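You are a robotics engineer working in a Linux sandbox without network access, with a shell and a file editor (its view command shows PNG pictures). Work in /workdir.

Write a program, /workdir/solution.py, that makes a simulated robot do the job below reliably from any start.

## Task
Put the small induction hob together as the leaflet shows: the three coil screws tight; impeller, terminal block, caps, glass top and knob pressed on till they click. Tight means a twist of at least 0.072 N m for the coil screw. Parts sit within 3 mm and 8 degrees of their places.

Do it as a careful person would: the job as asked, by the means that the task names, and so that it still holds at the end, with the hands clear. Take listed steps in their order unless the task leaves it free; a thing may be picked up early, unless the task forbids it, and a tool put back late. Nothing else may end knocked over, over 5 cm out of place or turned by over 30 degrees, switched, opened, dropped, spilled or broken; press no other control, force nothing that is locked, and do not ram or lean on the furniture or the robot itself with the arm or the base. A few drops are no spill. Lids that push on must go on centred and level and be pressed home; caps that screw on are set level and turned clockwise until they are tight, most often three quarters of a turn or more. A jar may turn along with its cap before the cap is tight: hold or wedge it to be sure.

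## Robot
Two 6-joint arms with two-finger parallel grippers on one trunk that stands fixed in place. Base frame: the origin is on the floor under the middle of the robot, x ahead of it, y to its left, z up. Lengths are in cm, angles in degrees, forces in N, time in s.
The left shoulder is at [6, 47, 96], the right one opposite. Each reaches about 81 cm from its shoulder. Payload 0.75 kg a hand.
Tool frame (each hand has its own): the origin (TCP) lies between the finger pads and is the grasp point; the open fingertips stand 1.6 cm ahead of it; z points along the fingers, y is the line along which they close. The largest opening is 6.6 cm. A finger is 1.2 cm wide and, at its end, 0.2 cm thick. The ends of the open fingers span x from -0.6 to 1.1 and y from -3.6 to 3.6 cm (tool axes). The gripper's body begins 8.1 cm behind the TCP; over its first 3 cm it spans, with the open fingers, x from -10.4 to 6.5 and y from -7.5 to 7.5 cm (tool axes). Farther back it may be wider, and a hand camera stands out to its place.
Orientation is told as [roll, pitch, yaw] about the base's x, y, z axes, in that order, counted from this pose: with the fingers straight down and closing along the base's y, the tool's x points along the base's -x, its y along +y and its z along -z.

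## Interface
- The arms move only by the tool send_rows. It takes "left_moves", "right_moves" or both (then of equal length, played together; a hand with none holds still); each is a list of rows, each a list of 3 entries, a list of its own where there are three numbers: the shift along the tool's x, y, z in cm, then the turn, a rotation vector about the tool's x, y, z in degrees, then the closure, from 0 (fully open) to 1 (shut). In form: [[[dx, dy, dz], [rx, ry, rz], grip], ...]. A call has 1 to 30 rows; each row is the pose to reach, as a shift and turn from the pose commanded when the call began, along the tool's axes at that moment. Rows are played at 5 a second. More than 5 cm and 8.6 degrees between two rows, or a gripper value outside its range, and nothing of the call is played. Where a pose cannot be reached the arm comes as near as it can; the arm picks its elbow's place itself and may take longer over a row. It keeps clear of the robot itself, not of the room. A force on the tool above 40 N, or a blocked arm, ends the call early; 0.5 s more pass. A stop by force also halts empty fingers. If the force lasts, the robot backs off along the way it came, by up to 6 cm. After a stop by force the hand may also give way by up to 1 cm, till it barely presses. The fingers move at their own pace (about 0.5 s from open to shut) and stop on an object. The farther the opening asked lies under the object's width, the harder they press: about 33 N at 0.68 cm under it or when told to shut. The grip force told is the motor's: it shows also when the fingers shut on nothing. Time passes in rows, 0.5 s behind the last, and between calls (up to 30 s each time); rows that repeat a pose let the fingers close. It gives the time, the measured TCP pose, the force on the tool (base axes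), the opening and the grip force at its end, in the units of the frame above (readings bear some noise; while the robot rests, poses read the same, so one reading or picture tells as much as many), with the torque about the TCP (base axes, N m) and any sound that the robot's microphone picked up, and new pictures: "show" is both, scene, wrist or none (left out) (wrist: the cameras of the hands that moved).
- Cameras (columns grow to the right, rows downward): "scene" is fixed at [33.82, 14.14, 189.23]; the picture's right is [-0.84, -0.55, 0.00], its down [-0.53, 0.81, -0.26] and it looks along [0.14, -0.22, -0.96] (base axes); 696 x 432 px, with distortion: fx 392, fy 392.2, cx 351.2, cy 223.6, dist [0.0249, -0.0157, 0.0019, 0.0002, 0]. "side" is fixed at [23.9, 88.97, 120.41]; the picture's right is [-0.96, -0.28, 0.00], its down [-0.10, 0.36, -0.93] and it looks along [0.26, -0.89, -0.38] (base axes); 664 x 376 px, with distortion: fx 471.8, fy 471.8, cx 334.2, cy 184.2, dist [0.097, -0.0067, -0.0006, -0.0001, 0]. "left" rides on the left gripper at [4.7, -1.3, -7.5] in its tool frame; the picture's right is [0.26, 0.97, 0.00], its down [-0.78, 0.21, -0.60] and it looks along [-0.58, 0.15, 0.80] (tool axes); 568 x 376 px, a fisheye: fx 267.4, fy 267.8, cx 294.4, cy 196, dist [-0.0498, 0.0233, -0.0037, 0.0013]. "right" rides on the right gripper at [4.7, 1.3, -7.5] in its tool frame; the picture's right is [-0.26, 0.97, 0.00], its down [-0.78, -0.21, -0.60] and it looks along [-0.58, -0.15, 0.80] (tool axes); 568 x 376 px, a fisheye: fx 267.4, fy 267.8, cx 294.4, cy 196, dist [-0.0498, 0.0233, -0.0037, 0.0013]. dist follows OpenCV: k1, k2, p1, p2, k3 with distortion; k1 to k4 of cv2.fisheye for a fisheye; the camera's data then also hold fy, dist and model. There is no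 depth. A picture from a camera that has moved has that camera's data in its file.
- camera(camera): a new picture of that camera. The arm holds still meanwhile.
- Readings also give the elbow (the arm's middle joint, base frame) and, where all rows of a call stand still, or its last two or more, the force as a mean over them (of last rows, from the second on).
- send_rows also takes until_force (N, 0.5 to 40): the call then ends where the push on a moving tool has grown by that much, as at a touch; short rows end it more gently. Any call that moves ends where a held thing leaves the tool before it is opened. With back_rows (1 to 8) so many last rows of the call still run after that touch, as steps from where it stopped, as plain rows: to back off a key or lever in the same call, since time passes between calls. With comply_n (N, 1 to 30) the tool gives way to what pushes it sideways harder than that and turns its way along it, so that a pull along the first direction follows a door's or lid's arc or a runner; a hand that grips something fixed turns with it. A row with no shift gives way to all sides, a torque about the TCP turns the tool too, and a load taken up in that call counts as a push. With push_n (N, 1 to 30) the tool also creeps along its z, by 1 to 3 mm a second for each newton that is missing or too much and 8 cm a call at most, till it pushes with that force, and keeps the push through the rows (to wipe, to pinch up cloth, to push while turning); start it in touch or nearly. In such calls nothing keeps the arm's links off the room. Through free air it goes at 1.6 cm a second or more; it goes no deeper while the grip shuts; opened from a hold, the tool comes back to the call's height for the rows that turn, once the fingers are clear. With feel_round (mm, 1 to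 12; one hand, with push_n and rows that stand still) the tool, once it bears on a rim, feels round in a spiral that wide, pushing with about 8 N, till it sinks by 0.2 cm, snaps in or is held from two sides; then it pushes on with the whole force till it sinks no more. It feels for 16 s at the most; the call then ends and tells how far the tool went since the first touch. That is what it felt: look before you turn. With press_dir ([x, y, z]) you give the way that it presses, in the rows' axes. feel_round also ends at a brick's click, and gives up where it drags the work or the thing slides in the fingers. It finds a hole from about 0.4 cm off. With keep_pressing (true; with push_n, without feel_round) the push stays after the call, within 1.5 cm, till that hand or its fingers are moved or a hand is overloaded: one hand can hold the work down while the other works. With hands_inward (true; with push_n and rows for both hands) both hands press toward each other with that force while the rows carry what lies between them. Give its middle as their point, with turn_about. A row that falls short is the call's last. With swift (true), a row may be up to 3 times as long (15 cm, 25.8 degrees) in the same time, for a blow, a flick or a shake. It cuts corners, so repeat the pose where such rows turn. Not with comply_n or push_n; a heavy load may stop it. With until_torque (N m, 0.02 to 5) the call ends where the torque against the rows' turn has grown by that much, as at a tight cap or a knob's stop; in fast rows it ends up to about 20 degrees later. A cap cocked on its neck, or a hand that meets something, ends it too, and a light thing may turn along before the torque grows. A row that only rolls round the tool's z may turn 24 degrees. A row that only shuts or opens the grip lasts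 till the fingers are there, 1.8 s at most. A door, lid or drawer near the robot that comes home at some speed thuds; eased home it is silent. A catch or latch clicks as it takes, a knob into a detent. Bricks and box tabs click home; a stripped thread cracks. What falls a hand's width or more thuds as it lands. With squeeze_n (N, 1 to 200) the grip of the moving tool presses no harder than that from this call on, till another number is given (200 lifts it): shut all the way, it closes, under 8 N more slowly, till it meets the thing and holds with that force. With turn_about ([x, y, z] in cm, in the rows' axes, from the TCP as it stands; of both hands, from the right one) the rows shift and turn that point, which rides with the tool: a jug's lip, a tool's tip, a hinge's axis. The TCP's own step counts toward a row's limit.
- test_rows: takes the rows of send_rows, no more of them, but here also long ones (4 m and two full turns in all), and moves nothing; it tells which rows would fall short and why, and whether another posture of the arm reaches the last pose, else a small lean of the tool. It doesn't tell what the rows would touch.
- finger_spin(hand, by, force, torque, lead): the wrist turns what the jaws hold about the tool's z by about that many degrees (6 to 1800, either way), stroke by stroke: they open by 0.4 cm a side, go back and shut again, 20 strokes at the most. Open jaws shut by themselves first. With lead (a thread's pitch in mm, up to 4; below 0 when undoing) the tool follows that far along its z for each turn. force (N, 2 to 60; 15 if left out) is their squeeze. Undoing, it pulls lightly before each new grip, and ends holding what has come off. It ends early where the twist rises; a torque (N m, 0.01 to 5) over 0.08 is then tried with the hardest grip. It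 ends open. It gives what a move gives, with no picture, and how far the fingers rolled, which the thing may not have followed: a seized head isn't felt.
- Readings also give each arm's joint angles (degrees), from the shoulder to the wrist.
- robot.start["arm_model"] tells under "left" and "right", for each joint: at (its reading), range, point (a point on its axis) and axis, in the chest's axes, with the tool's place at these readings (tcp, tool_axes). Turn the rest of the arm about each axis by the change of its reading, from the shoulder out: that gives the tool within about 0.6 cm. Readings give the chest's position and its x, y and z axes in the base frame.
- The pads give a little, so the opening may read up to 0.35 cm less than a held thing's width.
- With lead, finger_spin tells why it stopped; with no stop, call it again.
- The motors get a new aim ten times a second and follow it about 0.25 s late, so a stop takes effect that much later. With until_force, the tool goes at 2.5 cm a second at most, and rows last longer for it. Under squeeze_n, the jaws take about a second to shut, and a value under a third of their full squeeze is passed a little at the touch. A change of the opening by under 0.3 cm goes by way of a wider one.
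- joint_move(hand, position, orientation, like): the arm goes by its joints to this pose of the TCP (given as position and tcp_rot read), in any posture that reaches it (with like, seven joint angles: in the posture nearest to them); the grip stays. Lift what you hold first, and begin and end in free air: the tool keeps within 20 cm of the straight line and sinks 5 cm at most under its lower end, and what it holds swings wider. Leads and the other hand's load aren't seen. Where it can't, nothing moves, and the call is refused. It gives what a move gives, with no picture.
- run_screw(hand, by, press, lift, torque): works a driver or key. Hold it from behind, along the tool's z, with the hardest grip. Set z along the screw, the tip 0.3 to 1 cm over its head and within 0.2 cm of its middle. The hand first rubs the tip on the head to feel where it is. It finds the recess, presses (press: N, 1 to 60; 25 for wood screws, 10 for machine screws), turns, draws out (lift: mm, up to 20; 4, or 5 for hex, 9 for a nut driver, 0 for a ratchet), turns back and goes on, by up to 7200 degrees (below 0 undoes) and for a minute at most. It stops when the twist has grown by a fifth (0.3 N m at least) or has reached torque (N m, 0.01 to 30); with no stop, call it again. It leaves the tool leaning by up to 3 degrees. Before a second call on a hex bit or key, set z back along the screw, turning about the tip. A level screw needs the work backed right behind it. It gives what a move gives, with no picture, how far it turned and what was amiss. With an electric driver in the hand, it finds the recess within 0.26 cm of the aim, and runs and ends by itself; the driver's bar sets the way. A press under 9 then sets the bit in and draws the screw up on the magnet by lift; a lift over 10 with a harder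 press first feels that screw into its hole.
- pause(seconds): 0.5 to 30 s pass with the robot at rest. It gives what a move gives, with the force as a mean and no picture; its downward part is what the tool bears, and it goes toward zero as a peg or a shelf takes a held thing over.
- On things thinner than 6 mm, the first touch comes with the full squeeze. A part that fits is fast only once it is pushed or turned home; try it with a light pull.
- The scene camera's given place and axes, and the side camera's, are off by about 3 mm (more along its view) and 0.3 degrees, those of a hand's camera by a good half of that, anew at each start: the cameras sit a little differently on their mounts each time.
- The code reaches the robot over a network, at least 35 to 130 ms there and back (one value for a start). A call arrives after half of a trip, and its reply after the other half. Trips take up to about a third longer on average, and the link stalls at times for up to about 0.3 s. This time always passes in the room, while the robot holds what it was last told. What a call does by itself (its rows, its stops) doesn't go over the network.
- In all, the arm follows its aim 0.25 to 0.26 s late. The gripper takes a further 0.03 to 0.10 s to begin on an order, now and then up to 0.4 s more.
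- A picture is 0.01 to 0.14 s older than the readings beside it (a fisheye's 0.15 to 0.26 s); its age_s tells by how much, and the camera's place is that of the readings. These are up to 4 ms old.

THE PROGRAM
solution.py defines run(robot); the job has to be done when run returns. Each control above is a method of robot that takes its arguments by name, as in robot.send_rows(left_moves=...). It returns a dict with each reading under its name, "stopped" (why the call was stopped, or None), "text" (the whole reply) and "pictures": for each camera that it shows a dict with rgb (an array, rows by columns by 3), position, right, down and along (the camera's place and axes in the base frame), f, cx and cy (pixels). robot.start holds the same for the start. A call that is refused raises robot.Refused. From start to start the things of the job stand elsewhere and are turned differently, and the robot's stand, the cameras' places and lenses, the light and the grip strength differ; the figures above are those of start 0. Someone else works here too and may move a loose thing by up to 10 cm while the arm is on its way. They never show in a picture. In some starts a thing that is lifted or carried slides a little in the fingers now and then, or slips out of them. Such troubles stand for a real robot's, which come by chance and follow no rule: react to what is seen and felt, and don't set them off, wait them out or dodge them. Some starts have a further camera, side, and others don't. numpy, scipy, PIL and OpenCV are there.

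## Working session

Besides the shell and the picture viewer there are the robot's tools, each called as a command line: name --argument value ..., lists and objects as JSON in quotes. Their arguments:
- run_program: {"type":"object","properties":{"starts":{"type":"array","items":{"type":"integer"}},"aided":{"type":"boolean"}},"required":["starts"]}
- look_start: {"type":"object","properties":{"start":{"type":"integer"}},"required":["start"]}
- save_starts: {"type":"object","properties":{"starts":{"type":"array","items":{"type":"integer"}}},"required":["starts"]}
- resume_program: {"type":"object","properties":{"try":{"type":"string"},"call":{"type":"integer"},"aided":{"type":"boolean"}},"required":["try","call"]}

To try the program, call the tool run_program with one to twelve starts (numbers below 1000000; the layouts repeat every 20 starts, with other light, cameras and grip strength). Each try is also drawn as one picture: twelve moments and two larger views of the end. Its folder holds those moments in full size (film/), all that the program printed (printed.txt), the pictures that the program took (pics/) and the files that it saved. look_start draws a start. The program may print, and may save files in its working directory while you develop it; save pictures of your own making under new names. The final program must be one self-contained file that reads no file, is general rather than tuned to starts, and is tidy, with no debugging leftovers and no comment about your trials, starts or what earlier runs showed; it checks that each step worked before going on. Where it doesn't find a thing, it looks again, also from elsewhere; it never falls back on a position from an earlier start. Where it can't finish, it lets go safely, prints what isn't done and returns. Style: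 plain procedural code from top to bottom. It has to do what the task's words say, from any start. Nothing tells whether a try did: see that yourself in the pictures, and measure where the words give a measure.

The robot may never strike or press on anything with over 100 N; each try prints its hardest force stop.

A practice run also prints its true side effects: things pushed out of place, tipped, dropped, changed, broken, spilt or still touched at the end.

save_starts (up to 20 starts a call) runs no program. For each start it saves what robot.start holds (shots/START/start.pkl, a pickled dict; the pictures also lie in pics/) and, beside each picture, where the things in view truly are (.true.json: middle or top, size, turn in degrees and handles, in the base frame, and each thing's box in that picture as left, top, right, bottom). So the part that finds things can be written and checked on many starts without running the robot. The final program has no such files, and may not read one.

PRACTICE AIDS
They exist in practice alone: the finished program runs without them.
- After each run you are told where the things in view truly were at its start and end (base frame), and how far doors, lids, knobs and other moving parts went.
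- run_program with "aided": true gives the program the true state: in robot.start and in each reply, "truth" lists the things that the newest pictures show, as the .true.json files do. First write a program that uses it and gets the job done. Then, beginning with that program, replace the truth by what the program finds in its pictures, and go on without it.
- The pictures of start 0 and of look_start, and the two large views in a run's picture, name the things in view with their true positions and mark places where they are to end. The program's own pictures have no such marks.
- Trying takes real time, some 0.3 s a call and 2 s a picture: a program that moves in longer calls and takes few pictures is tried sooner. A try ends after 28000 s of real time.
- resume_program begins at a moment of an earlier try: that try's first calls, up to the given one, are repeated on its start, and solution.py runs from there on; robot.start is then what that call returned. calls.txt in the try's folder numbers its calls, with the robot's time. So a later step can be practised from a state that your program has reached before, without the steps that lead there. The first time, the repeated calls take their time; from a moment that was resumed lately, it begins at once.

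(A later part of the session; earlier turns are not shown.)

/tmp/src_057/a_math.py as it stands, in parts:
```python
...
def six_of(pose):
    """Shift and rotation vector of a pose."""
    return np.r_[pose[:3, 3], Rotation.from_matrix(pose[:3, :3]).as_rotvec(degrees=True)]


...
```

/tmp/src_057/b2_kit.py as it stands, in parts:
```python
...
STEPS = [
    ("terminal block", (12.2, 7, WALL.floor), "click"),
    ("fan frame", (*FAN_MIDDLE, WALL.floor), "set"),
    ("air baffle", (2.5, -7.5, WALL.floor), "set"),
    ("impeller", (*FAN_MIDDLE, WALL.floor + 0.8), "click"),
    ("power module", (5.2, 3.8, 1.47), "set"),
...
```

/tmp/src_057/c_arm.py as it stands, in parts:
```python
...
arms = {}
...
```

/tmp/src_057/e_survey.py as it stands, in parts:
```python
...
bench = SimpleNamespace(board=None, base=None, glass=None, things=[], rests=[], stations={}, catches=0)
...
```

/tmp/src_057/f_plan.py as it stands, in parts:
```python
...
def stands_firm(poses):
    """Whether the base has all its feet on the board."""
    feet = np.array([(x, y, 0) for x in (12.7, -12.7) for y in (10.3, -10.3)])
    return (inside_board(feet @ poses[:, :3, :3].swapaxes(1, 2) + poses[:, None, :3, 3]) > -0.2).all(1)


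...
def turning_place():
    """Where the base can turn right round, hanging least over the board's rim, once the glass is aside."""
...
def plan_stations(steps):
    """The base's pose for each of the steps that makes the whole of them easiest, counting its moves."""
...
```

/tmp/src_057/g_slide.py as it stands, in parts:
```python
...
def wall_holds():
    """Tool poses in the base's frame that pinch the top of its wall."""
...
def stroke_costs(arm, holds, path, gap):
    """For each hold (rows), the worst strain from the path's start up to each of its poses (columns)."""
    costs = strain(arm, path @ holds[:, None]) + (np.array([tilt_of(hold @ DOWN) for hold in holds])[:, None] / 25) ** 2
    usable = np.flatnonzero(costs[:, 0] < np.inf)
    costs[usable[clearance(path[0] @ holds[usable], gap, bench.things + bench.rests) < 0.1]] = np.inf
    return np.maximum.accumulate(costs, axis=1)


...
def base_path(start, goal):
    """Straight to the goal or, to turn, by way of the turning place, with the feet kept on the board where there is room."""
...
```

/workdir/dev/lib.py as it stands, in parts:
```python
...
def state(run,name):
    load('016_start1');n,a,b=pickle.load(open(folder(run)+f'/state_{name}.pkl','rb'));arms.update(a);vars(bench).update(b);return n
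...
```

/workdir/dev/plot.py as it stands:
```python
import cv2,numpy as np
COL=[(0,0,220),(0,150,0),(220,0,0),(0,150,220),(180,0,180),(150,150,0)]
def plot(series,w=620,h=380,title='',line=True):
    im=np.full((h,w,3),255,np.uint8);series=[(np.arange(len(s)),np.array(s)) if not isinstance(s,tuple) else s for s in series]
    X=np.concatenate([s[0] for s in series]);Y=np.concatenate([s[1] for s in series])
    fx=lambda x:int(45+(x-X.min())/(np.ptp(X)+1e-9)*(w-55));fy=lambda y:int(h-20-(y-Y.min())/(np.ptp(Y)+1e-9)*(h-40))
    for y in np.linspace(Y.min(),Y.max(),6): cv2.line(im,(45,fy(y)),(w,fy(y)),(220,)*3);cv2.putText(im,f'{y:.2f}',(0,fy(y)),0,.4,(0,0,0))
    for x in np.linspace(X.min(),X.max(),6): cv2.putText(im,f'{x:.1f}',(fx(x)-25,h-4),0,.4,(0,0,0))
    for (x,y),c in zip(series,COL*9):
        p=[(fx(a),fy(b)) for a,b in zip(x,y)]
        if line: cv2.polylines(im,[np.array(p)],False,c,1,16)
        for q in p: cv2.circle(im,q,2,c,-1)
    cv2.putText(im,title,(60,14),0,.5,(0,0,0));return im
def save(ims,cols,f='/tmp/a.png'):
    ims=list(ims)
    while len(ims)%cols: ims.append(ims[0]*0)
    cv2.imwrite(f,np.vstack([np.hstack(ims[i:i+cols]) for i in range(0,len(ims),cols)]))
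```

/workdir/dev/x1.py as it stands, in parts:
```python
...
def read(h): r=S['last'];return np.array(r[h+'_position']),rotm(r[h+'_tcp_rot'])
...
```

```bash
cd /workdir && cat src/j_glass.py src/k_run.py; cat dev/spy.py dev/x9.py dev/lib.py
```

```text
# ----------------------------------------------------------------------------
# The glass top, which takes both hands
# ----------------------------------------------------------------------------

GLASS_SEAT = shift(z=4.2)
KNOB_HOLE = (STRIP_X, SHAFT_Y, 2.55)

# Both hands lean in from outside, for only so do they reach the far handle.
CARRYING = {hand: hand_at((HANDLE_X, side * 12.7, 1.15), -side * 90, 40) for hand, side in (("left", 1), ("right", -1))}


def carrying_strain(poses):
    return sum(strain(arms[hand], poses @ hold) for hand, hold in CARRYING.items())


def closing_station():
    """Where the base stands best for both hands to set the glass on it, with room for the glass beside it."""
    others = [thing for thing in lying_about() if thing is not bench.glass]
    stations = on_board(bench.board.pose) @ pose_grid(np.arange(-5, 6, 0.5), np.arange(-10, 3, 0.5), range(-10, 11, 2))
    astray = np.maximum(norm((stations - bench.home)[:, :2, 3], axis=1) - 3.5, 0)
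    costs = carrying_strain(stations @ GLASS_SEAT) + 0.6 * stations[:, 1, 3] + np.minimum(2 * astray, 2)
    costs[~stands_firm(stations) | (room_for(BASE_PLAN, stations, others) < 0.6)] = np.inf
    if costs.min() == np.inf:
        raise Setback("there is no room to close the hob")
    return stations[costs.argmin()]


def lifting_costs(places, margin):
    """How awkward it is to take the glass up from each of these places, with a margin to the base."""
    base = thing_at([block(0, 0, 14.5 + margin, 12 + margin, 0, 5.1), drum(*KNOB_HOLE[:2], 0.5 + margin, 0, 8)], bench.base.pose)
    others = [base, *[thing for thing in lying_about() if thing is not bench.glass]]
    costs = carrying_strain(places)
    costs[(inside_board(places[:, :3, 3]) < 6 + margin) | (room_for(GLASS[:3], places, others) < 0.4)] = np.inf
    for hold in CARRYING.values():
        left = np.flatnonzero(costs < np.inf)
        costs[left[clearance(places[left] @ hold, 6.3, others) < 0]] = np.inf
    return costs


def bring_glass_near():
    """Slide the glass to where both hands reach it beside the base."""
    places = on_board(bench.base.pose) @ pose_grid(range(-16, 0), range(26, 36), range(-50, 1, 3))
    costs = lifting_costs(places, 1.0)
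    if costs.min() == np.inf:
        raise Setback("there is no room to take the glass up")
    note("glass place", six_of(places[costs.argmin()]), costs.min())
    move_glass(places[costs.argmin()], lambda pose: lifting_costs(pose[None], 0.1)[0] < costs.min() + 2)


def let_glass_down(holds, seat, heights):
    """Lower the carried glass through heights over its seat, steering the hole for the knob, till something bears it;
    gives where the hole is then, beside its place."""
    correction = np.zeros(3)
    for height in heights:
        follow({hand: [shift(*correction) @ shift(z=height) @ seat @ hold] for hand, hold in holds.items()})
        error = carry(felt_pose(holds) - seat, KNOB_HOLE)
        note("down", round(height, 2), error, *[arm.force for arm in arms.values()])
        if error[2] > height + 0.35 and max(arm.force[2] for arm in arms.values()) > 3:
            break
        if height > 0.7 and norm(error[:2]) > (0.07 if height > 1.5 else 0.12):
            correction[:2] = np.clip(correction - 0.45 * error, -0.5, 0.5)[:2]
    return error


def see_over_base(holds):
    """The holds, corrected by how both cameras see the carried glass over the base."""
    base, glass, felt = bench.base, bench.glass, felt_pose(holds)
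    views = [look(arm) for arm in arms.values()]
    cameras = [view.pose for view in views]

    def arrange(numbers):
        glass.pose = felt @ nudge(numbers[:6])
        for view, camera, error in zip(views, cameras, numbers[6:].reshape(2, 6)):
            view.pose = camera @ nudge(error)

    arrange(np.zeros(18))
    sightings = [sighting(view, thing, (base, glass)) for view in views for thing in (base, glass)]
    numbers = adjust(sightings, arrange, [0.2] * 3 + [0.6] * 3 + [0.12, 0.12, 0.12, 0.3, 0.3, 0.3] * 2)
    note("over base", *[round(support_of([entry]), 2) for entry in sightings], numbers)
    mark()
    if support_of(sightings) < 0.35:
        raise Setback("the glass top is not seen over the base")
    return {hand: inv(glass.pose) @ arm.pose for hand, arm in arms.items()}


def carry_glass(holds, start, goal):
    """Take the glass up from over one pose and across to over another, clear of the hob."""
    for arm in arms.values():
        arm.load = np.array([0, 0, 3.0])
    path = shift(z=10) @ track([start, goal])
    go_through({hand: [path[0] @ hold] for hand, hold in holds.items()}, 1)
    follow({hand: path @ hold for hand, hold in holds.items()})


def set_glass_on(holds):
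    """Lower the carried glass onto the base, trying next to each spot where it does not go on."""
    seat, tried = on_board(bench.base.pose) @ GLASS_SEAT, []
    while len(tried) < 8 and link.catches >= bench.catches:
        for height in (4.5, 3.6):
            go_through({hand: [shift(z=height) @ seat @ hold] for hand, hold in holds.items()}, 0.5)
            holds = see_over_base(holds)
            for arm in arms.values():
                learn_lead(arm)
        spot = 1.5 * likeliest(tried)
        error = let_glass_down(holds, shift(*spot) @ seat, np.arange(3.3, -0.8, -0.25))
        if error[2] < 0.45 and link.catches >= bench.catches:
            return
        tried.append((spot + error[:2]) / 1.5)
        go_through({hand: [shift(z=2.5) @ arm.pose] for hand, arm in arms.items()}, 0.4)
    raise Setback("the glass top does not go on")


def fit_glass():
    base, glass, hands = bench.base, bench.glass, list(arms.values())
    mend_catches()
    move_base(closing_station())
    bring_glass_near()
    for arm in hands:
        arm.grip = closure(6.3)
    travel({hand: shift(z=4) @ base.pose @ GLASS_SEAT @ hold for hand, hold in CARRYING.items()})
    confirm(base, [look(arm) for arm in hands])
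    mark()
    keep("before")
    holds = take_hold(glass, CARRYING, 6.3, 4.95)
    source = on_board(glass.pose)
    carry_glass(holds, source, base.pose)
    try:
        set_glass_on(holds)
    except Setback:
        carry_glass(holds, base.pose, source)
        go_through({hand: [shift(z=1.5) @ source @ hold] for hand, hold in holds.items()}, 1)
        let_glass_down(holds, source, np.arange(1.2, -0.8, -0.25))
        glass.pose = source
        raise
    let_go(hands, 6.3)
    build_in(glass, GLASS_SEAT[:3, 3], "click")


def press_glass_home():
    for x, y in (0, 0), (0, 9), (0, -9), (-8, 0):
        if link.catches < bench.catches:
            press_on(carry(GLASS_SEAT, (x, y, GLASS[0].z1)))
    if link.catches < bench.catches:
        raise Setback("the glass top does not click")


# ----------------------------------------------------------------------------
# The whole job
# ----------------------------------------------------------------------------

def do_step(number):
    """Bring the base to where one of the steps inside it can be done, and do that step."""
    name, place, how = STEPS[number]
    mend_catches()
    if number not in bench.stations:
        bench.stations = dict(enumerate(plan_stations(STEPS[number:]), number))
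        note("stations", *[six_of(station)[[0, 1, 5]].round() for station in bench.stations.values()])
    move_base(bench.stations[number])
    if how == "drive":
        tighten(place)
    else:
        fit_part(name, place, how)


def lay_driver_aside():
    move_driver(nearest_arm(bench.driver), beside_board(bench.driver_home))


def put_driver_back():
    move_driver(nearest_arm(bench.driver), bench.driver_home)


def withdraw():
    """Open the fingers and take both hands clear of everything."""
    for arm in arms.values():
        let_go([arm], arm.gap + 0.9)
    if bench.board:
        travel({})


def take_stock():
    """After a setback: find out anew where everything on the board is."""
    if bench.things:
        locate_surely([thing for thing in bench.things if thing.pose[2, 3] > level() - 0.6], look_over())
        square_up()
        bench.stations = {}


def persevere(task, action, *arguments):
    """Try an action several times; gives whether it came off."""
    for attempt in range(5):
        try:
            if attempt:
                withdraw()
                take_stock()
            action(*arguments)
            return True
        except Exception as setback:
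            print(f"Could not {task}: {setback}.")
            note("SETBACK", setback, "" if isinstance(setback, Setback) else traceback.format_exc())
    return False


def list_tasks():
    return [
        ("find the parts", survey),
        ("slide the glass top aside", put_glass_aside),
        *[("tighten a screw" if how == "drive" else f"fit the {name}", do_step, number) for number, (name, _, how) in enumerate(STEPS)],
        ("lay the screwdriver aside", lay_driver_aside),
        ("set the glass top on", fit_glass),
        ("press the glass top home", press_glass_home),
        ("fit the knob", fit_part, "knob", (STRIP_X, SHAFT_Y, 6.9), "click"),
        ("put the screwdriver back", put_driver_back),
        ("take the hands clear", withdraw),
    ]


def run(robot):
    connect(robot)
    tasks = list_tasks()
    while tasks and persevere(*tasks[0]):
        tasks.pop(0)
    if tasks:
        persevere(*tasks.pop())
    print("Not done: " + ", ".join(task[0] for task in tasks) + "." if tasks else "The hob is put together.")
import pickle,time
np.set_printoptions(suppress=True,linewidth=200,precision=2)
LOG=[];TAG=['']
def stash(rgb,c):
    f=open('rgb.bin','ab');o=f.tell();b=cv2.imencode('.png',np.asarray(rgb,np.uint8),[cv2.IMWRITE_PNG_COMPRESSION,1])[1].tobytes();f.write(b);f.close();return (os.path.abspath('rgb.bin'),o,len(b))
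class Spy:
    def __init__(s,r): s.r=r;s.start=r.start;s.Refused=r.Refused;s.last=r.start;s.note('start',{},r.start)
    def note(s,n,kw,r):
        if 'time' in r: s.last=r
        d={k:v for k,v in {**s.last,**r}.items() if k!='pictures'};d['pictures']={c:{**p,'rgb':stash(p['rgb'],c)} for c,p in (r.get('pictures') or {}).items()};d['tag']=TAG[0];d['call']=n;d['kw']={k:v for k,v in kw.items() if 'moves' not in k}
        d['aim']={h:a.aim.copy() for h,a in arms.items() if hasattr(a,'aim')};d['cmd']={h:a.command for h,a in arms.items()};LOG.append(d)
        x=' | '.join(l for l in r['text'].split('\n') if not any(l.startswith(k) for k in ('time','left_','right_','chest','left joints allow','right joints allow','stops so far')))
        if x and n not in('camera','start'): note('>>',x[:300])
        return r
    def __getattr__(s,n): return lambda **kw:s.note(n,kw,getattr(s.r,n)(**kw))
def say(a,t=''): print(len(LOG)-1,t,'t',link.time,'tip',carry(a.pose,FINGERTIP),'miss',miss(a,aimed(a)),'F',a.force,'gap',a.gap,a.grip_force)
import os,traceback,sys,types
_m=sys.modules['kit']=types.ModuleType('kit');_m.Solid=Solid;Solid.__module__='kit'
def keep(name):
    n=len(LOG)-1+BASECALL[0];pickle.dump((n,arms,vars(bench)),open(f'state_{name}.pkl','wb'));note('STATE',name,time.strftime('%H:%M:%S'),'cpu',round(time.process_time()))
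BASECALL=[0]
def recall(path):
    _recall(path);link.catches=bench.catches
    for a in arms.values(): vars(a).setdefault("held",None)
    for t in bench.things:
        if t is not bench.base: t.shape=KINDS[t.name].shape
def _recall(path):
    n,a,b=pickle.load(open(path,'rb'));arms.update(a);vars(bench).update(b);BASECALL[0]=n
_look=look;VIEWS=[]
def look(arm=None):
    v=_look(arm);VIEWS.append(dict(i=len(LOG)-1,t=link.time,hand=arm and arm.name,errors={h:a.errors for h,a in arms.items()},mounts={h:a.mount for h,a in arms.items()},board=bench.board and bench.board.pose,things=[(t.name,t.pose) for t in bench.things],solids=bench.base and list(bench.base.shape)));return v
def note(*words): print(round(link.time), f"c{len(LOG)-1+BASECALL[0]} v{len(VIEWS) - 1}", *[' '.join(str(round(w,2) if isinstance(w,float) else w).split()) for w in words], file=open("notes.txt", "a"))
def mark(): VIEWS[-1]['after']=[(t.name,t.pose) for t in bench.things];VIEWS[-1]['held']={h:a.held for h,a in arms.items()}
def which(robot):
    if isinstance(RESUME,str): return RESUME
    def off(p):
        a=pickle.load(open(p,'rb'))[1];return sum(norm(forward(x,x.q)[:3,3]-robot.start[h+'_position']) for h,x in a.items())
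    return min(RESUME,key=off)
def run(robot):
    spy=Spy(robot);link.robot=spy
    try:
        if RESUME: recall(which(robot));take_readings(robot.start)
        else: connect(spy)
        main()
    except Setback as e: print('SETBACK',e);note(traceback.format_exc())
    finally: pickle.dump(LOG,open('log.pkl','wb'));pickle.dump(VIEWS,open('views.pkl','wb'))
RESUME=None
def main():
    for i,t in enumerate(list_tasks()):
        if not persevere(*t): return
        keep(f't{i+1}')
    print('DONE')
# loads the program's sources for offline work
import sys,glob,pickle,time
sys.path.insert(0,'/workdir/dev')
from plot import save,plot
for _f in sorted(glob.glob('/workdir/src/*.py'),key=lambda f:f.replace('b_','b1')): exec(compile(open(_f).read(),_f,'exec'))
np.set_printoptions(suppress=True,linewidth=200,precision=2)
def bgr(v,gain=1.4): return (255*(np.asarray(v.lens['rgb'])[...,::-1]/255)**(1/gain)).astype(np.uint8)
def overlay(v,ss,scale=2,mask=True):
    im=cv2.resize(bgr(v),None,fx=scale,fy=scale,interpolation=cv2.INTER_CUBIC)
    if mask: cv2.drawContours(im,[c*scale for c in cv2.findContours(v.free.astype(np.uint8),cv2.RETR_LIST,1)[0]],-1,(255,255,0),1)
    for s in ss:
        if len(s[2]):
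            sup=edge_offsets(*s,1.2)[2]
            for u,k in zip(project(v,carry(s[1].pose,s[2][:,:3])),sup): cv2.circle(im,tuple(((u+.5)*scale-.5).round().astype(int)),1,(0,255,0) if k>.4 else (255,0,255),-1)
    return im[::-1,::-1].copy() if v.arm else im
def load(run):
    L=pickle.load(open(glob.glob(f'/workdir/runs/{run}')[0]+'/log.pkl','rb'))
    connect(SimpleNamespace(start=L[0]));return L
def view_at(L,i):
    d=L[i];take_readings(d);c=list(d['pictures'])[0];p=d['pictures'][c]
    if isinstance(p['rgb'],tuple): p={**p,'rgb':cv2.imdecode(np.fromfile(p['rgb'][0],np.uint8,p['rgb'][2],offset=p['rgb'][1]),1)}
    return view_of(p,arms.get(c))
TRUE=[('board',BOARD,55.77,-1.5,0),('base',BASE,59,-1.5,0),('glass',GLASS,59.2,27.5,0),('coil',COIL,64.3,-25.5,1),('module',MODULE,49.8,-23.5,1),('strip',STRIP,39.8,-1.5,1),('fan',FAN_FRAME,69.8,-41.5,0),('impeller',IMPELLER,60.3,-41.5,0),('terminal',TERMINAL,46.8,-34,0),('baffle',BAFFLE,46.8,-41.5,0),('holder',HOLDER,52.8,-43.5,0),('sensor',SENSOR,40.8,-32.5,.1),('knob',KNOB,40.8,-39,0)]+[('spring',SPRING,52.8,y,0) for y in(-34.5,-39)]+[('screw',SCREW,40.8,y,0) for y in(-17.5,-21.5,-25.5)]+[('cap',CAP,39.8,y,0) for y in(15,19.4,23.8,28.2)]
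def true_things(): return [SimpleNamespace(name=n,shape=s,pose=shift(x,y,75.2+z)) for n,s,x,y,z in TRUE]
def sub(f,a,b):
    f='/workdir/src/'+f if '/' not in f else f
    s=open(f).read();assert a in s,(f,a);open(f,'w').write(s.replace(a,b))
def found(st='18'):
    L=load('016_start'+st);E,T=pickle.load(open(f'/workdir/dev/data/found{st}.pkl','rb'))
    D=shift(59,-1.5,75.2)@inv(T[1][1])
    bench.things=[thing_at(KINDS[n].shape,shift(*(D@p)[:3,3]),n) for n,p in T];bench.glass,bench.base=bench.things[:2];bench.home=bench.base.pose
    bench.board=thing_at(BOARD,shift(55.77,-1.5,75.2));bench.rests=[thing_at(KINDS[t.name].rest,t.pose) for t in bench.things if KINDS[t.name].rest]
import types
_m=sys.modules['kit']=types.ModuleType('kit');_m.Solid=Solid;Solid.__module__='kit'
def state(run,name):
    load('016_start1');n,a,b=pickle.load(open(folder(run)+f'/state_{name}.pkl','rb'));arms.update(a);vars(bench).update(b);return n
def folder(run): return sorted(glob.glob('/workdir/runs/'+run.replace(':','_start')+'*'))[0]
def between(f,a,b,new):
    f='/workdir/src/'+f;s=open(f).read();i=s.index(a);j=s.index(b,i) if b else len(s);open(f,'w').write(s[:i]+new+s[j:])
```

```bash
cd /workdir && sed -n 48,98p src/f_plan.py; cat dev/holds.py; cat dev/screws.py; cat /tmp/s1.py; cat dev/show.py
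```

```text
def distance_in_plan(plan, poses, points):
    points = points[np.unique((points[:, :2] / 0.6).round(), axis=0, return_index=True)[1]]
    plan = [solid._replace(z0=-99, z1=99) for solid in plan]
    return np.concatenate([distance_to(plan, (points - some[:, None, :3, 3]) @ some[:, :3, :3]).min(1)
                           for some in np.array_split(poses, len(poses) // 1000 + 1)])


def room_for(plan, poses, things):
    """How far a shape stays from the things, seen from above, at each of its poses."""
    room = np.full(len(poses), np.inf)
    for thing in things:
        points = np.vstack([outline(solid)[0] for solid in thing.shape if "o" in solid.use])
        points = carry(thing.pose, np.insert(points, 2, 0, axis=1))
        points = points[cdist(points[:, :2], poses[:, :2, 3]).min(1) < radius_of(plan) + 2]
        if len(points):
            room = np.minimum(room, distance_in_plan(plan, poses, points))
    return room


def inside_board(points):
    """How far points lie inside the board's rim."""
    return (BOARD[0][2:4] - abs(carry(inv(bench.board.pose), points)[..., :2])).min(-1)


def stands_firm(poses):
    """Whether the base has all its feet on the board."""
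    feet = np.array([(x, y, 0) for x in (12.7, -12.7) for y in (10.3, -10.3)])
    return (inside_board(feet @ poses[:, :3, :3].swapaxes(1, 2) + poses[:, None, :3, 3]) > -0.2).all(1)


def lying_about():
    """All that is on the board beside the hob."""
    return [thing for thing in bench.things if thing is not bench.base] + bench.rests


def pose_grid(xs, ys, yaws):
    return np.array([shift(x, y) @ turn(z=yaw) for x, y, yaw in itertools.product(xs, ys, yaws)])


def turning_place():
    """Where the base can turn right round, hanging least over the board's rim, once the glass is aside."""
    places = bench.home @ pose_grid(np.arange(-8, 8, 0.25), np.arange(-8, 8, 0.25), [0])
    others = [thing for thing in lying_about() if thing is not bench.glass]
    room = room_for([drum(0, 0, radius_of(BASE_PLAN), 0, 1)], places, others)
    merit = 10 * np.minimum(room, 0.8) + inside_board(places[:, :3, 3]) - 0.1 * norm((places - bench.home)[:, :2, 3], axis=1)
    return places[merit.argmax(), :3, 3]


def grasp(point, yaw, lean):
exec(open('/workdir/dev/show.py').read())
import re
for f in sorted(glob.glob('/workdir/runs/'+sys.argv[1].replace(':','_start'))):
    recorded(f.split('/')[-1])
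    notes=open(f+'/notes.txt').read().split('\n')
    for k,l in enumerate(notes):
        m=re.match(r'(\d+) c(\d+) v(\d+) (.*)',l)
        if m and 'landed on the base' in l:
            c,v=int(m[2]),int(m[3]);get(v);vv=VW[v]
            d=L[c];take_readings(d)
            print(f[-2:],'c',c,'v',v,'base',six_of(bench.base.pose)[[0,1,5]].round(1),notes[k-1].split('confirm')[-1])
            for h,a in arms.items():
                aim=true_pose(a,d['aim'][h]);loc=inv(bench.base.pose)@aim
                print('   ',h,'tip',tip_of(loc),'z',loc[:3,2],'miss',(tip_of(a.pose)-tip_of(aim))@bench.base.pose[:3,:3],'F',a.force,'stretch',norm(wrist_of(a,aim)).round(1))
exec(open('/workdir/dev/show.py').read())
import re
def cases(name,pattern='runs/057_*'):
  for f in sorted(glob.glob('/workdir/'+pattern)):
    n=None;todo=[]
    for l in open(f+'/notes.txt'):
        m=re.search(r'---- (.*) (left|right) (\d+)',l)
        if m: n=m[1];lean=m[3]
        if n==name and ' room ' in l: todo.append([int(l.split()[2][1:]),lean,''])
        if n==name and ' lowered ' in l and todo and not todo[-1][2]: todo[-1][2]=re.findall(r'-?\d+\.?\d*',l.split('[')[1])[2]
    if todo: recorded(f.split('/')[-1])
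    for k,lean,z in todo: yield f[-2:],k,lean,z,get(k)
if 'screws' in sys.argv[0]:
  ims=[]
  for st,k,lean,z,v in cases('screw',*sys.argv[1:]):
    part=min((t for t in bench.things if t.name=='screw'),key=lambda t:norm(t.pose[:3,3]-v.pose[:3,3]))
    im=crop(v,f'{st} {lean} {z}',52,5,False,carry(part.pose,(0,0,.6)));ims.append(im)
  save(ims,7)
exec(open('/workdir/dev/screws.py').read().split("if 'screws' in")[0])
C=[]
for pat in ('runs/057_*','runs/048_*'):
  for st,k,lean,z,v in cases('screw',pat):
    held=VW[k-1].get('held');part=min((t for t in bench.things if t.name=='screw'),key=lambda t:norm(t.pose[:3,3]-v.pose[:3,3]))
    nominal=inv(grasp((0,0,.8),0,int(lean)))
    C.append(SimpleNamespace(tag=f'{st} {lean} {z}',v=v,v0=get(k-1),nominal=nominal,held=inv(v.tool.pose)@part.pose))
def shape(p): return [drum(0,0,p[0],p[1],1.17,'to'),drum(0,0,p[2],p[3],p[1],'bso'),drum(0,0,p[4],p[5],p[3],'bso'),drum(0,0,p[6],p[8],p[5],'bso'),circle(0,0,p[7],1.17)]
def fit(c,sh,angles=(0,),v=None,sp=6):
    v=v or c.v;out=[]
    for a in angles:
        t=thing_at(moved(sh,0,0,-1),v.tool.pose@c.nominal@shift(z=1)@turn(y=a))
        s=refit(t,[v],(.12,.03,.08,.5,sp,.001));out.append((s,t))
    return max(out,key=lambda o:o[0])
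if __name__=='__main__':
  p=np.array([.33,1.05,.41,.85,.33,.55,.22,.25,0])
  G=[c for c in C[:21] if c.tag not in('27 14 -0.39',)]
  for it in range(3):
    T=[fit(c,shape(p))[1] for c in G]
    for i in range(8):
        def sc(q): return np.mean([support_of([sighting(c.v,thing_at(moved(shape(q),0,0,-1),t.pose))]) for c,t in zip(G,T)])
        p=max((p+d*np.eye(9)[i] for d in(-.06,-.03,-.015,0,.015,.03,.06)),key=sc)
    print(p,sc(p))
  ims=[]
  for c in C[:28]:
    s,t=fit(c,shape(p),(-24,-12,0,12,24));n=six_of(inv(c.v.tool.pose@c.nominal@shift(z=1))@t.pose);bench.things=[t]
    ims.append(crop(c.v,f'{c.tag} {n[4]:.0f} {s:.2f}',52,5,True,carry(t.pose,(0,0,-.4))))
  save(ims,7)
# show.py RUN cols size zoom idx... : crops round the fingertips with the model's edges; size 0 = whole
exec(open('/workdir/dev/lib.py').read())
def recorded(run):
    global L,VW
    L=pickle.load(open(folder(run)+'/log.pkl','rb'));VW=pickle.load(open(folder(run)+'/views.pkl','rb'));load('016_start1')
def get(k,after=True):
    d=VW[k]
    for h,a in arms.items(): a.errors=d['errors'][h];a.mount=d['mounts'][h]
    v=view_at(L,d['i']);bench.board=thing_at(BOARD,d['board'])
    bench.things=[thing_at(KINDS[t[0]].shape,t[1],t[0]) for t in (d.get('after',d['things']) if after else d['things'])]
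    for t in bench.things:
        if t.name=='glass top': bench.glass=t
        if t.name=='base':
            bench.base=t
            if isinstance(d.get('solids'),list): t.shape=d['solids']
    return v
def crop(v,k,size,zoom,marks=True,at=None):
    im=overlay(v,[sighting(v,t,bench.things) for t in bench.things] if marks else [],zoom,False)
    if size:
        u=project(v,carry(v.tool.pose,(.8,0,3)) if at is None else at);u=(np.array(v.image.shape[1::-1])-1-u)*zoom
        im=cv2.getRectSubPix(im,(int(size*zoom),int(size*zoom*.8)),tuple(u))
    cv2.putText(im,str(k),(5,22),0,.7,(0,255,255),2);return im
if __name__=='__main__' and len(sys.argv)>4 and 'show' in sys.argv[0]:
    recorded(sys.argv[1]);ims=[]
    for a in sys.argv[5:]:
        k=int(a.strip('n'));ims.append(crop(get(k),k,int(sys.argv[3]),int(sys.argv[4]),'n' not in a))
    save(ims,int(sys.argv[2]))
def cal026():
    recorded('026');V=[get(k) for k in range(len(VW))];E,B,P=pickle.load(open('/workdir/dev/data/cal026.pkl','rb'))
    set_errors(np.r_[E['left'],E['right']],V);bench.board.pose=B
    for t,p in zip(bench.things,P): t.pose=p
    for v in V: mask_view(v)
    return V
```

```bash
cd /workdir; python dev/sum.py '057:*' | head -70
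```

```text
screw: M4 pitch .07, 5.6-5.7 turns from first contact (tip z 3.5) to seat (3.1); head d.8 h.35. Fingers turn it down OK (own 300deg strokes); slip torque ~0.1?? caps pop ("heard: pop") when shaft is knocked. base collision: square corners 14.5x12, top 5.0.
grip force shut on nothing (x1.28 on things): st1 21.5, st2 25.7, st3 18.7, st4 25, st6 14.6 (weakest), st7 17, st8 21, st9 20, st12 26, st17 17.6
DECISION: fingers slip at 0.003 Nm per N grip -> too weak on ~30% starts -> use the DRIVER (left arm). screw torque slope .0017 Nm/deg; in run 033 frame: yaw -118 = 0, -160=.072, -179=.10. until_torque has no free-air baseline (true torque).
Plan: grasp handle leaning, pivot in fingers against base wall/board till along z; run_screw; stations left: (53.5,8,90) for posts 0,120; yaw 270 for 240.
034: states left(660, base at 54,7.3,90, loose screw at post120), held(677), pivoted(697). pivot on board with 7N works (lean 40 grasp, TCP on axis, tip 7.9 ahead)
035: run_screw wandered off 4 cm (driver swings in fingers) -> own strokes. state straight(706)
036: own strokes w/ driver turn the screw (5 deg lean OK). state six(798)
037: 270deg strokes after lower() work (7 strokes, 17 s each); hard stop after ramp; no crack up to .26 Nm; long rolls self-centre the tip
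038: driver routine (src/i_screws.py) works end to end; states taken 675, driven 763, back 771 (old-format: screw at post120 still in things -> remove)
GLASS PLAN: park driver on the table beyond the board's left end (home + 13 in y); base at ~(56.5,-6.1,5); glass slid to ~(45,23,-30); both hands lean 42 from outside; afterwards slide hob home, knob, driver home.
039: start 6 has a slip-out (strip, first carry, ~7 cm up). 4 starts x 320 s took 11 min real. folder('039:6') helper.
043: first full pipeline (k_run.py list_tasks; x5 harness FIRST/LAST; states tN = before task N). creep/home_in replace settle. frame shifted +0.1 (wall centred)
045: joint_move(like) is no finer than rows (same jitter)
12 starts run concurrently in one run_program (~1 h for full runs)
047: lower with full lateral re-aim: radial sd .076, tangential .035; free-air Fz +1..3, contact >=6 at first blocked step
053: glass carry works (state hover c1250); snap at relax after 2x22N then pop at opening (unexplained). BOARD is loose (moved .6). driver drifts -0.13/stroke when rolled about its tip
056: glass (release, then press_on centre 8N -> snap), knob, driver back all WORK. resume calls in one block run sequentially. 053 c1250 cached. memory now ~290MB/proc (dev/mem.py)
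== start26 [t7 c392]
 SETBACK the fingers landed on the base 
623 v65 [t6 c356] power modul right 30 4.84 r.74,.03 g-.02,-.06,-.14 h.74 h.77 L.03,-.02,.04 F8 r.71,.05 SETBACK no hold on the base  SETBACK no hold on the base  SETBACK no hold on the base  SETBACK no hold on the base  SETBACK no hold on the base 
== start27 [t19 c1189]
267 v33 [t2 c71] termi block right 8 1.16 r.27,.49 SETBACK the terminal block is not where it was 
587 v64 [t6 c358] power modul right 30 4.42 r.69,.04 g.07,-.00,-.04 h.69 h.71 L.10,-.01,.01 F7 r.68,.07 SETBACK the fingers landed on the base 
1348 v136 [t17 c911] screw right 14 1.26 r.73,.09 g.04,.07,-.07 h.66 h.68 L.07,.06,-.20 F6 r.28,.11 DOUBT r.53,.04 g-.04,-.04,-.15 h.44!.55,.17,-1.05 h.53 L.07,.10,-.39 F6 r.64,.07
== start28 [t17 c913]
475 v48 [t5 c282] impel right 0 0.03 r.20,.06 SETBACK the impeller is not where it was 
599 v64 [t6 c348] power modul right 30 3.89 r.75,.02 g.01,-.04,-.04 h.69!.27,.63,5.15 h.73 L.04,.03,.04 F6 r.66,.03
1000 v96 [t12 c623] sprin right 0 0.04 r.48,.29 g.05,.01,-.01 h.41 h.40 L.13,.10,.00 F6 r.47,.19 DOUBT r.50,.06 g-.06,.03,-.12 SETBACK the fingers missed the spring 
1352 v133 [t16 c845] screw right 8 0.21 r.81,.06 g.16,.06,-.05 h.58 h.65 L.07,.02,.07 F6 r.77,.02 SETBACK there is no way to get the screw to its seat  SETBACK there is no way to get the screw to its seat  SETBACK there is no way to get the screw to its seat  SETBACK there is no way to get the screw to its seat  SETBACK there is no way to get the screw to its seat 
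== start29 [t29 c1841]
2268 v168 [t21 c1523] senso holde right 30 3.07 r.27,.41 SETBACK the sensor holder is not where it was 
== start30 [t2 c71]
 SETBACK no hold on the base  SETBACK no hold on the base  SETBACK no hold on the base  SETBACK no hold on the base  SETBACK no hold on the base 
== start31 [t19 c1304]
376 v40 [t3 c178] fan frame right 25 3.65 r.27,1.03 SETBACK the fan frame is not where it was 
557 v61 [t5 c329] impel right 8 0.2 r.95,.03 g-.04,.05,.01 h.73!-.17,.00,3.93 h.73 L.13,.10,-.14 F7
1065 v104 [t14 c724] coil right 35 5.42 r.76,.09 g.01,.04,-.07 h.76 h.76 L.13,.01,.35 F9 r.80,.26 DOUBT r.79,.01 g.05,.08,-.07 h.74 h.76 L.10,.02,.39 F5 r.79,.31 DOUBT r.79,.01 g.04,-.00,-.05 h.77 h.76 L.17,.01,.46 F4 L.18,-.15,.25 F9 r.78,.22
1386 v132 [t17 c970] screw right 14 1.24 r.73,.07 g.06,.02,-.01 h.49 h.40 L-.02,-.02,.06 F7 r.74,.04 SETBACK the fingers landed on the base 
== start32 [t29 c2031]
385 v40 [t3 c174] fan frame right 25 3.68 r.79,.03 SETBACK the fingers landed on the fan frame 
1116 v104 [t14 c714] coil right 35 5.29 r.77,.07 g.18,.03,.04 SETBACK stopped in row 7 (right hand): the held thing left t
1192 v117 [t14 c714] coil right 35 5.13 r.77,.03 g.09,-.01,.06 h.75 h.76 L.11,-.01,.32 F9 r.76,.28 DOUBT r.77,.04 g-.01,.08,-.06 h.76 h.77 L.03,-.14,.05 F8 r.76,.07
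1286 v125 [t15 c824] screw right 14 1.13 r.75,.06 g.10,.03,-.00 h.43 h.43 L-.04,-.00,-.01 F8 r.80,.01 SETBACK the fingers landed on the base  SETBACK the fingers landed on the base 
2786 v242 [t21 c1751] senso holde right 30 3.37 r.76,.05 g.01,-.11,-.02 h.76!-.02,.17,-8.86 h.69 L.09,.03,-.04 F10 r.86,.08
== start34 [t2 c71]
 SETBACK no hold on the base  SETBACK no hold on the base  SETBACK no hold on the base  SETBACK no hold on the base  SETBACK no hold on the base 
== start35 [t29 c1719]
2176 v168 [t22 c1495] heat senso right 30 2.99 r.72,.29 g.14,-.19,.15 h.69!.02,-.52,-1.66 h.68 R-.08 L.09,-.03,.28 F6 r.80,.03
== start36 [t22 c1787]
 SETBACK the fingers landed on the base 
1148 v109 [t15 c754] screw right 14 1.02 r.69,.13 g-.01,-.10,-.13 h.45 h.42 L.04,.04,.01 F6 r.75,.02 SETBACK the fingers landed on the base  SETBACK the fingers landed on the base 
1505 v153 [t17 c968] screw right 14 0.86 r.72,.09 g.00,.12,-.03 h.41 h.29 L.12,-.01,-.25 F10 SETBACK the screw is not seen in the hand 
2535 v222 [t21 c1611] senso holde right 30 3.11 r.69,.25 g-.04,.02,-.08 h.74 h.77 R-.25 L.11,.13,.02 F8 SETBACK the sensor holder has slid in the fingers 
2637 v237 [t21 c1611] senso holde right 30 3.14 r.66,.20 g-.02,-.03,-.05 h.73 h.72 R-.23 L.13,.02,.01 F6 SETBACK the sensor holder has slid in the fingers 
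2798 v256 [t22 c1787] heat senso right 30 3.15 r.71,.07 g-.27,-.27,-.05 SETBACK the fingers missed the heat sensor  SETBACK stopped in row 1 (right hand): the force on the tool
2881 v269 [t22 c1787] heat senso right 30 3.17 r.71,.17 SETBACK stopped in row 2 (right hand): the force on the tool
2962 v282 [t22 c1787] heat senso right 30 3.18 r.69,.06 SETBACK stopped in row 2 (right hand): the force on the tool
3046 v295 [t22 c1787] heat senso right 30 3.18 r.72,.08 g-.46,-.07,-.09 SETBACK the fingers missed the heat sensor 
```

```bash
cd /workdir && cp -r src /tmp/src_pre58 && for s in 26 27 28 29 30 31 32 34 35 36; do grep -h "stations" runs/057_start$s/notes.txt | head -1 | cut -c1-420; done
cat > /tmp/a1.py <<'E'
exec(open('/workdir/dev/lib.py').read())
for st,t in (('30','t2'),('34','t2'),('29','t2')):
    state('057:'+st,t)
    print(st,'base',six_of(bench.base.pose)[[0,1,5]],'glass',six_of(bench.glass.pose)[[0,1,5]],'turn',turning_place(),'err',arms['right'].errors[:9],arms['left'].errors[6:9],arms['left'].shoulder,arms['right'].shoulder,six_of(bench.board.pose))
    S=plan_stations(STEPS)
    path=base_path(bench.base.pose,S[0])
    holds=wall_holds()
    L,R=(stroke_costs(a,holds,path,1.8) for a in arms.values())
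    for i,p in enumerate(path): print(i,six_of(p)[[0,1,5]].round(1),stands_firm(p[None])[0],(L[:,i]<np.inf).sum(),(R[:,i]<np.inf).sum())
    break
E
python /tmp/a1.py
```

```text
162 c71 v25 stations [ 57. -4. -180.] [ 55. -1. -90.] [ 55. -1. -90.] [ 55. -1. -90.] [ 55. -1. -90.] [59. 11. 0.] [59. 11. 0.] [59. 11. 0.] [54. 8. 90.] [54. 8. 90.] [54. -0. 90.] [54. -0. 90.] [54. -0. 90.] [54. -0. 90.] [ 55. -4. -90.] [ 55. -4. -90.] [ 57. 11. -180.] [ 57. 11. -180.] [54. 8. 90.] [ 57. -6. -180.] [ 57. -6. -180.]
155 c71 v25 stations [ 57. -4. -180.] [ 55. -2. -90.] [ 55. -2. -90.] [ 55. -2. -90.] [ 55. -2. -90.] [59. 10. 0.] [59. 10. 0.] [59. 10. 0.] [54. 8. 90.] [54. 8. 90.] [54. -1. 90.] [54. -1. 90.] [54. -1. 90.] [54. -1. 90.] [ 55. -4. -90.] [ 55. -4. -90.] [ 57. 10. -180.] [ 57. 10. -180.] [54. 8. 90.] [55. -4. 90.] [55. -4. 90.]
160 c71 v25 stations [ 57. -5. 180.] [ 54. -2. -90.] [ 54. -2. -90.] [ 54. -2. -90.] [ 54. -2. -90.] [59. 10. -0.] [59. 10. -0.] [59. 10. -0.] [54. 7. 90.] [54. 7. 90.] [54. -2. 90.] [54. -2. 90.] [54. -2. 90.] [54. -2. 90.] [ 54. -5. -90.] [ 54. -5. -90.] [ 56. 10. 180.] [ 56. 10. 180.] [54. 7. 90.] [54. -5. 90.] [54. -5. 90.]
159 c71 v25 stations [ 57. -5. 179.] [ 55. -3. -91.] [ 55. -3. -91.] [ 55. -3. -91.] [ 55. -3. -91.] [59. 9. -1.] [59. 9. -1.] [59. 9. -1.] [54. 6. 89.] [54. 6. 89.] [54. -2. 89.] [54. -2. 89.] [54. -2. 89.] [54. -2. 89.] [ 55. -5. -91.] [ 55. -5. -91.] [ 56. 9. 179.] [ 56. 9. 179.] [54. 6. 89.] [55. -5. 89.] [55. -5. 89.]
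158 c71 v25 stations [ 57. -4. -179.] [ 54. -1. -89.] [ 54. -1. -89.] [ 54. -1. -89.] [ 54. -1. -89.] [59. 9. 1.] [59. 9. 1.] [59. 9. 1.] [54. 7. 91.] [54. 7. 91.] [54. -0. 91.] [54. -0. 91.] [54. -0. 91.] [54. -0. 91.] [ 54. -4. -89.] [ 54. -4. -89.] [ 56. 9. -179.] [ 56. 9. -179.] [54. 7. 91.] [54. -4. 91.] [54. -4. 91.]
155 c71 v25 stations [ 58. -4. -180.] [ 55. -1. -90.] [ 55. -1. -90.] [ 55. -1. -90.] [ 55. -1. -90.] [60. 11. 0.] [60. 11. 0.] [60. 11. 0.] [55. 8. 90.] [55. 8. 90.] [55. -0. 90.] [55. -0. 90.] [55. -0. 90.] [55. -0. 90.] [ 55. -4. -90.] [ 55. -4. -90.] [ 57. 9. -180.] [ 55. 8. -90.] [57. 11. 0.] [ 55. -4. -90.] [ 55. -4. -90.]
161 c71 v25 stations [ 57. -4. -180.] [ 55. -2. -90.] [ 55. -2. -90.] [ 55. -2. -90.] [ 55. -2. -90.] [59. 10. 0.] [59. 10. 0.] [59. 10. 0.] [54. 7. 90.] [54. 7. 90.] [54. -1. 90.] [54. -1. 90.] [54. -1. 90.] [54. -1. 90.] [ 55. -4. -90.] [ 55. -4. -90.] [ 57. 10. -180.] [ 57. 10. -180.] [54. 7. 90.] [55. -4. 90.] [55. -4. 90.]
156 c71 v25 stations [ 58. -5. -180.] [ 56. -2. -90.] [ 56. -2. -90.] [ 56. -2. -90.] [ 56. -2. -90.] [60. 9. 0.] [60. 9. 0.] [60. 9. 0.] [55. 7. 90.] [55. 7. 90.] [56. -2. 90.] [56. -2. 90.] [56. -2. 90.] [56. -2. 90.] [ 56. -5. -90.] [ 56. -5. -90.] [ 58. 8. -180.] [ 55. 7. -90.] [58. 9. 0.] [ 56. -5. -90.] [ 56. -5. -90.]
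156 c71 v25 stations [ 56. -4. 180.] [ 54. -2. -90.] [ 54. -2. -90.] [ 54. -2. -90.] [ 54. -2. -90.] [59. 9. -0.] [59. 9. -0.] [59. 9. -0.] [54. 7. 90.] [54. 7. 90.] [54. -2. 90.] [54. -2. 90.] [54. -2. 90.] [54. -2. 90.] [ 54. -5. -90.] [ 54. -5. -90.] [ 56. 9. 180.] [ 56. 9. 180.] [54. 7. 90.] [54. -5. 90.] [54. -5. 90.]
160 c71 v25 stations [ 57. -4. 180.] [ 54. -2. -90.] [ 54. -2. -90.] [ 54. -2. -90.] [ 54. -2. -90.] [59. 10. -0.] [59. 10. -0.] [59. 10. -0.] [54. 8. 90.] [54. 8. 90.] [54. -1. 90.] [54. -1. 90.] [54. -1. 90.] [54. -1. 90.] [ 54. -4. -90.] [ 54. -4. -90.] [ 57. 10. 180.] [ 57. 10. 180.] [54. 8. 90.] [54. -4. 90.] [54. -4. 90.]
30 base [58.72 -0.91  0.54] glass [58.98 35.42  0.24] turn [60.93  2.61 75.23] err [-0.16 -0.06 -0.18  2.06 -0.71  0.8  -0.01 -0.   -0.07] [0.03 0.01 0.07] [ 6. 47. 96.] [  6. -47.  96.] [55.73 -0.95 75.16  0.    0.    0.56]
0 [58.7 -0.9  0.5] True 134 157
1 [58.9 -0.2  0.5] True 134 143
2 [59.1  0.5  0.5] True 134 133
3 [59.3  1.2  0.5] True 134 123
4 [59.5  1.9  0.5] True 134 114
5 [59.7  2.6  0.5] True 134 103
6 [59.4  2.6  3.5] True 134 101
7 [59.2  2.6  6.5] True 134 99
8 [59.2  2.6  9.5] True 134 97
9 [59.4  2.6 12.5] True 127 93
10 [59.7  2.6 15.5] True 119 87
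11 [59.9  2.6 18.5] False 113 83
12 [60.2  2.6 21.5] False 107 77
13 [60.4  2.6 24.5] False 100 73
14 [60.7  2.6 27.5] False 95 70
15 [60.9  2.6 30.5] False 88 66
16 [60.9  2.6 33.5] False 81 64
17 [60.9  2.6 36.5] False 76 45
18 [60.9  2.6 39.5] False 73 43
19 [60.9  2.6 42.5] False 70 40
20 [60.9  2.6 45.5] False 64 35
21 [60.9  2.6 48.5] False 55 32
22 [60.9  2.6 51.5] False 43 28
23 [60.9  2.6 54.5] False 38 20
24 [60.9  2.6 57.5] False 32 16
25 [60.9  2.6 60.5] False 28 13
26 [60.7  2.6 63.5] False 23 8
27 [60.4  2.6 66.5] False 19 6
28 [60.2  2.6 69.5] True 15 3
29 [59.9  2.6 72.5] True 12 2
30 [59.7  2.6 75.5] True 8 0
31 [59.4  2.6 78.5] True 7 0
32 [59.2  2.6 81.5] True 5 0
33 [58.9  2.6 84.5] True 3 0
34 [58.7  2.6 87.5] True 2 0
35 [58.7  2.6 90.5] True 0 0
36 [58.7  2.6 93.5] True 0 0
37 [58.7  2.6 96.5] True 0 0
38 [58.9  2.6 99.5] True 0 0
39 [ 59.2   2.6 102.5] True 0 0
40 [ 59.4   2.6 105.5] True 0 0
41 [ 59.7   2.6 108.5] True 0 0
42 [ 59.9   2.6 111.5] True 0 0
43 [ 60.2   2.6 114.5] True 0 0
44 [ 60.4   2.6 117.5] False 0 0
45 [ 60.7   2.6 120.5] False 0 0
46 [ 60.9   2.6 123.5] False 0 0
47 [ 60.9   2.6 126.5] False 0 0
48 [ 60.9   2.6 129.5] False 0 0
49 [ 60.9   2.6 132.5] False 0 0
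50 [ 60.9   2.6 135.5] False 0 0
51 [ 60.9   2.6 138.5] False 0 0
52 [ 60.9   2.6 141.5] False 0 0
53 [ 60.9   2.6 144.5] False 0 0
54 [ 60.9   2.6 147.5] False 0 0
55 [ 60.9   2.6 150.5] False 0 0
56 [ 60.7   2.6 153.5] False 0 0
57 [ 60.4   2.6 156.5] False 0 0
58 [ 60.2   2.6 159.5] False 0 0
59 [ 59.9   2.6 162.5] False 0 0
60 [ 59.7   2.6 165.5] True 0 0
61 [ 59.4   2.6 168.5] True 0 0
62 [ 59.2   2.6 171.5] True 0 0
63 [ 58.9   2.6 174.5] True 0 0
64 [ 58.7   2.6 177.5] True 0 0
65 [  58.7    2.6 -179.5] True 0 0
66 [  58.5    2.  -179.5] True 0 0
67 [  58.4    1.3 -179.5] True 0 0
68 [  58.3    0.7 -179.5] True 0 0
69 [  58.1   -0.  -179.5] True 0 0
70 [  58.    -0.7 -179.5] True 0 0
71 [  57.8   -1.3 -179.5] True 0 0
72 [  57.7   -2.  -179.5] True 0 0
73 [  57.5   -2.6 -179.5] True 0 0
74 [  57.4   -3.3 -179.5] True 0 0
75 [  57.    -3.9 -179.5] True 0 0
```

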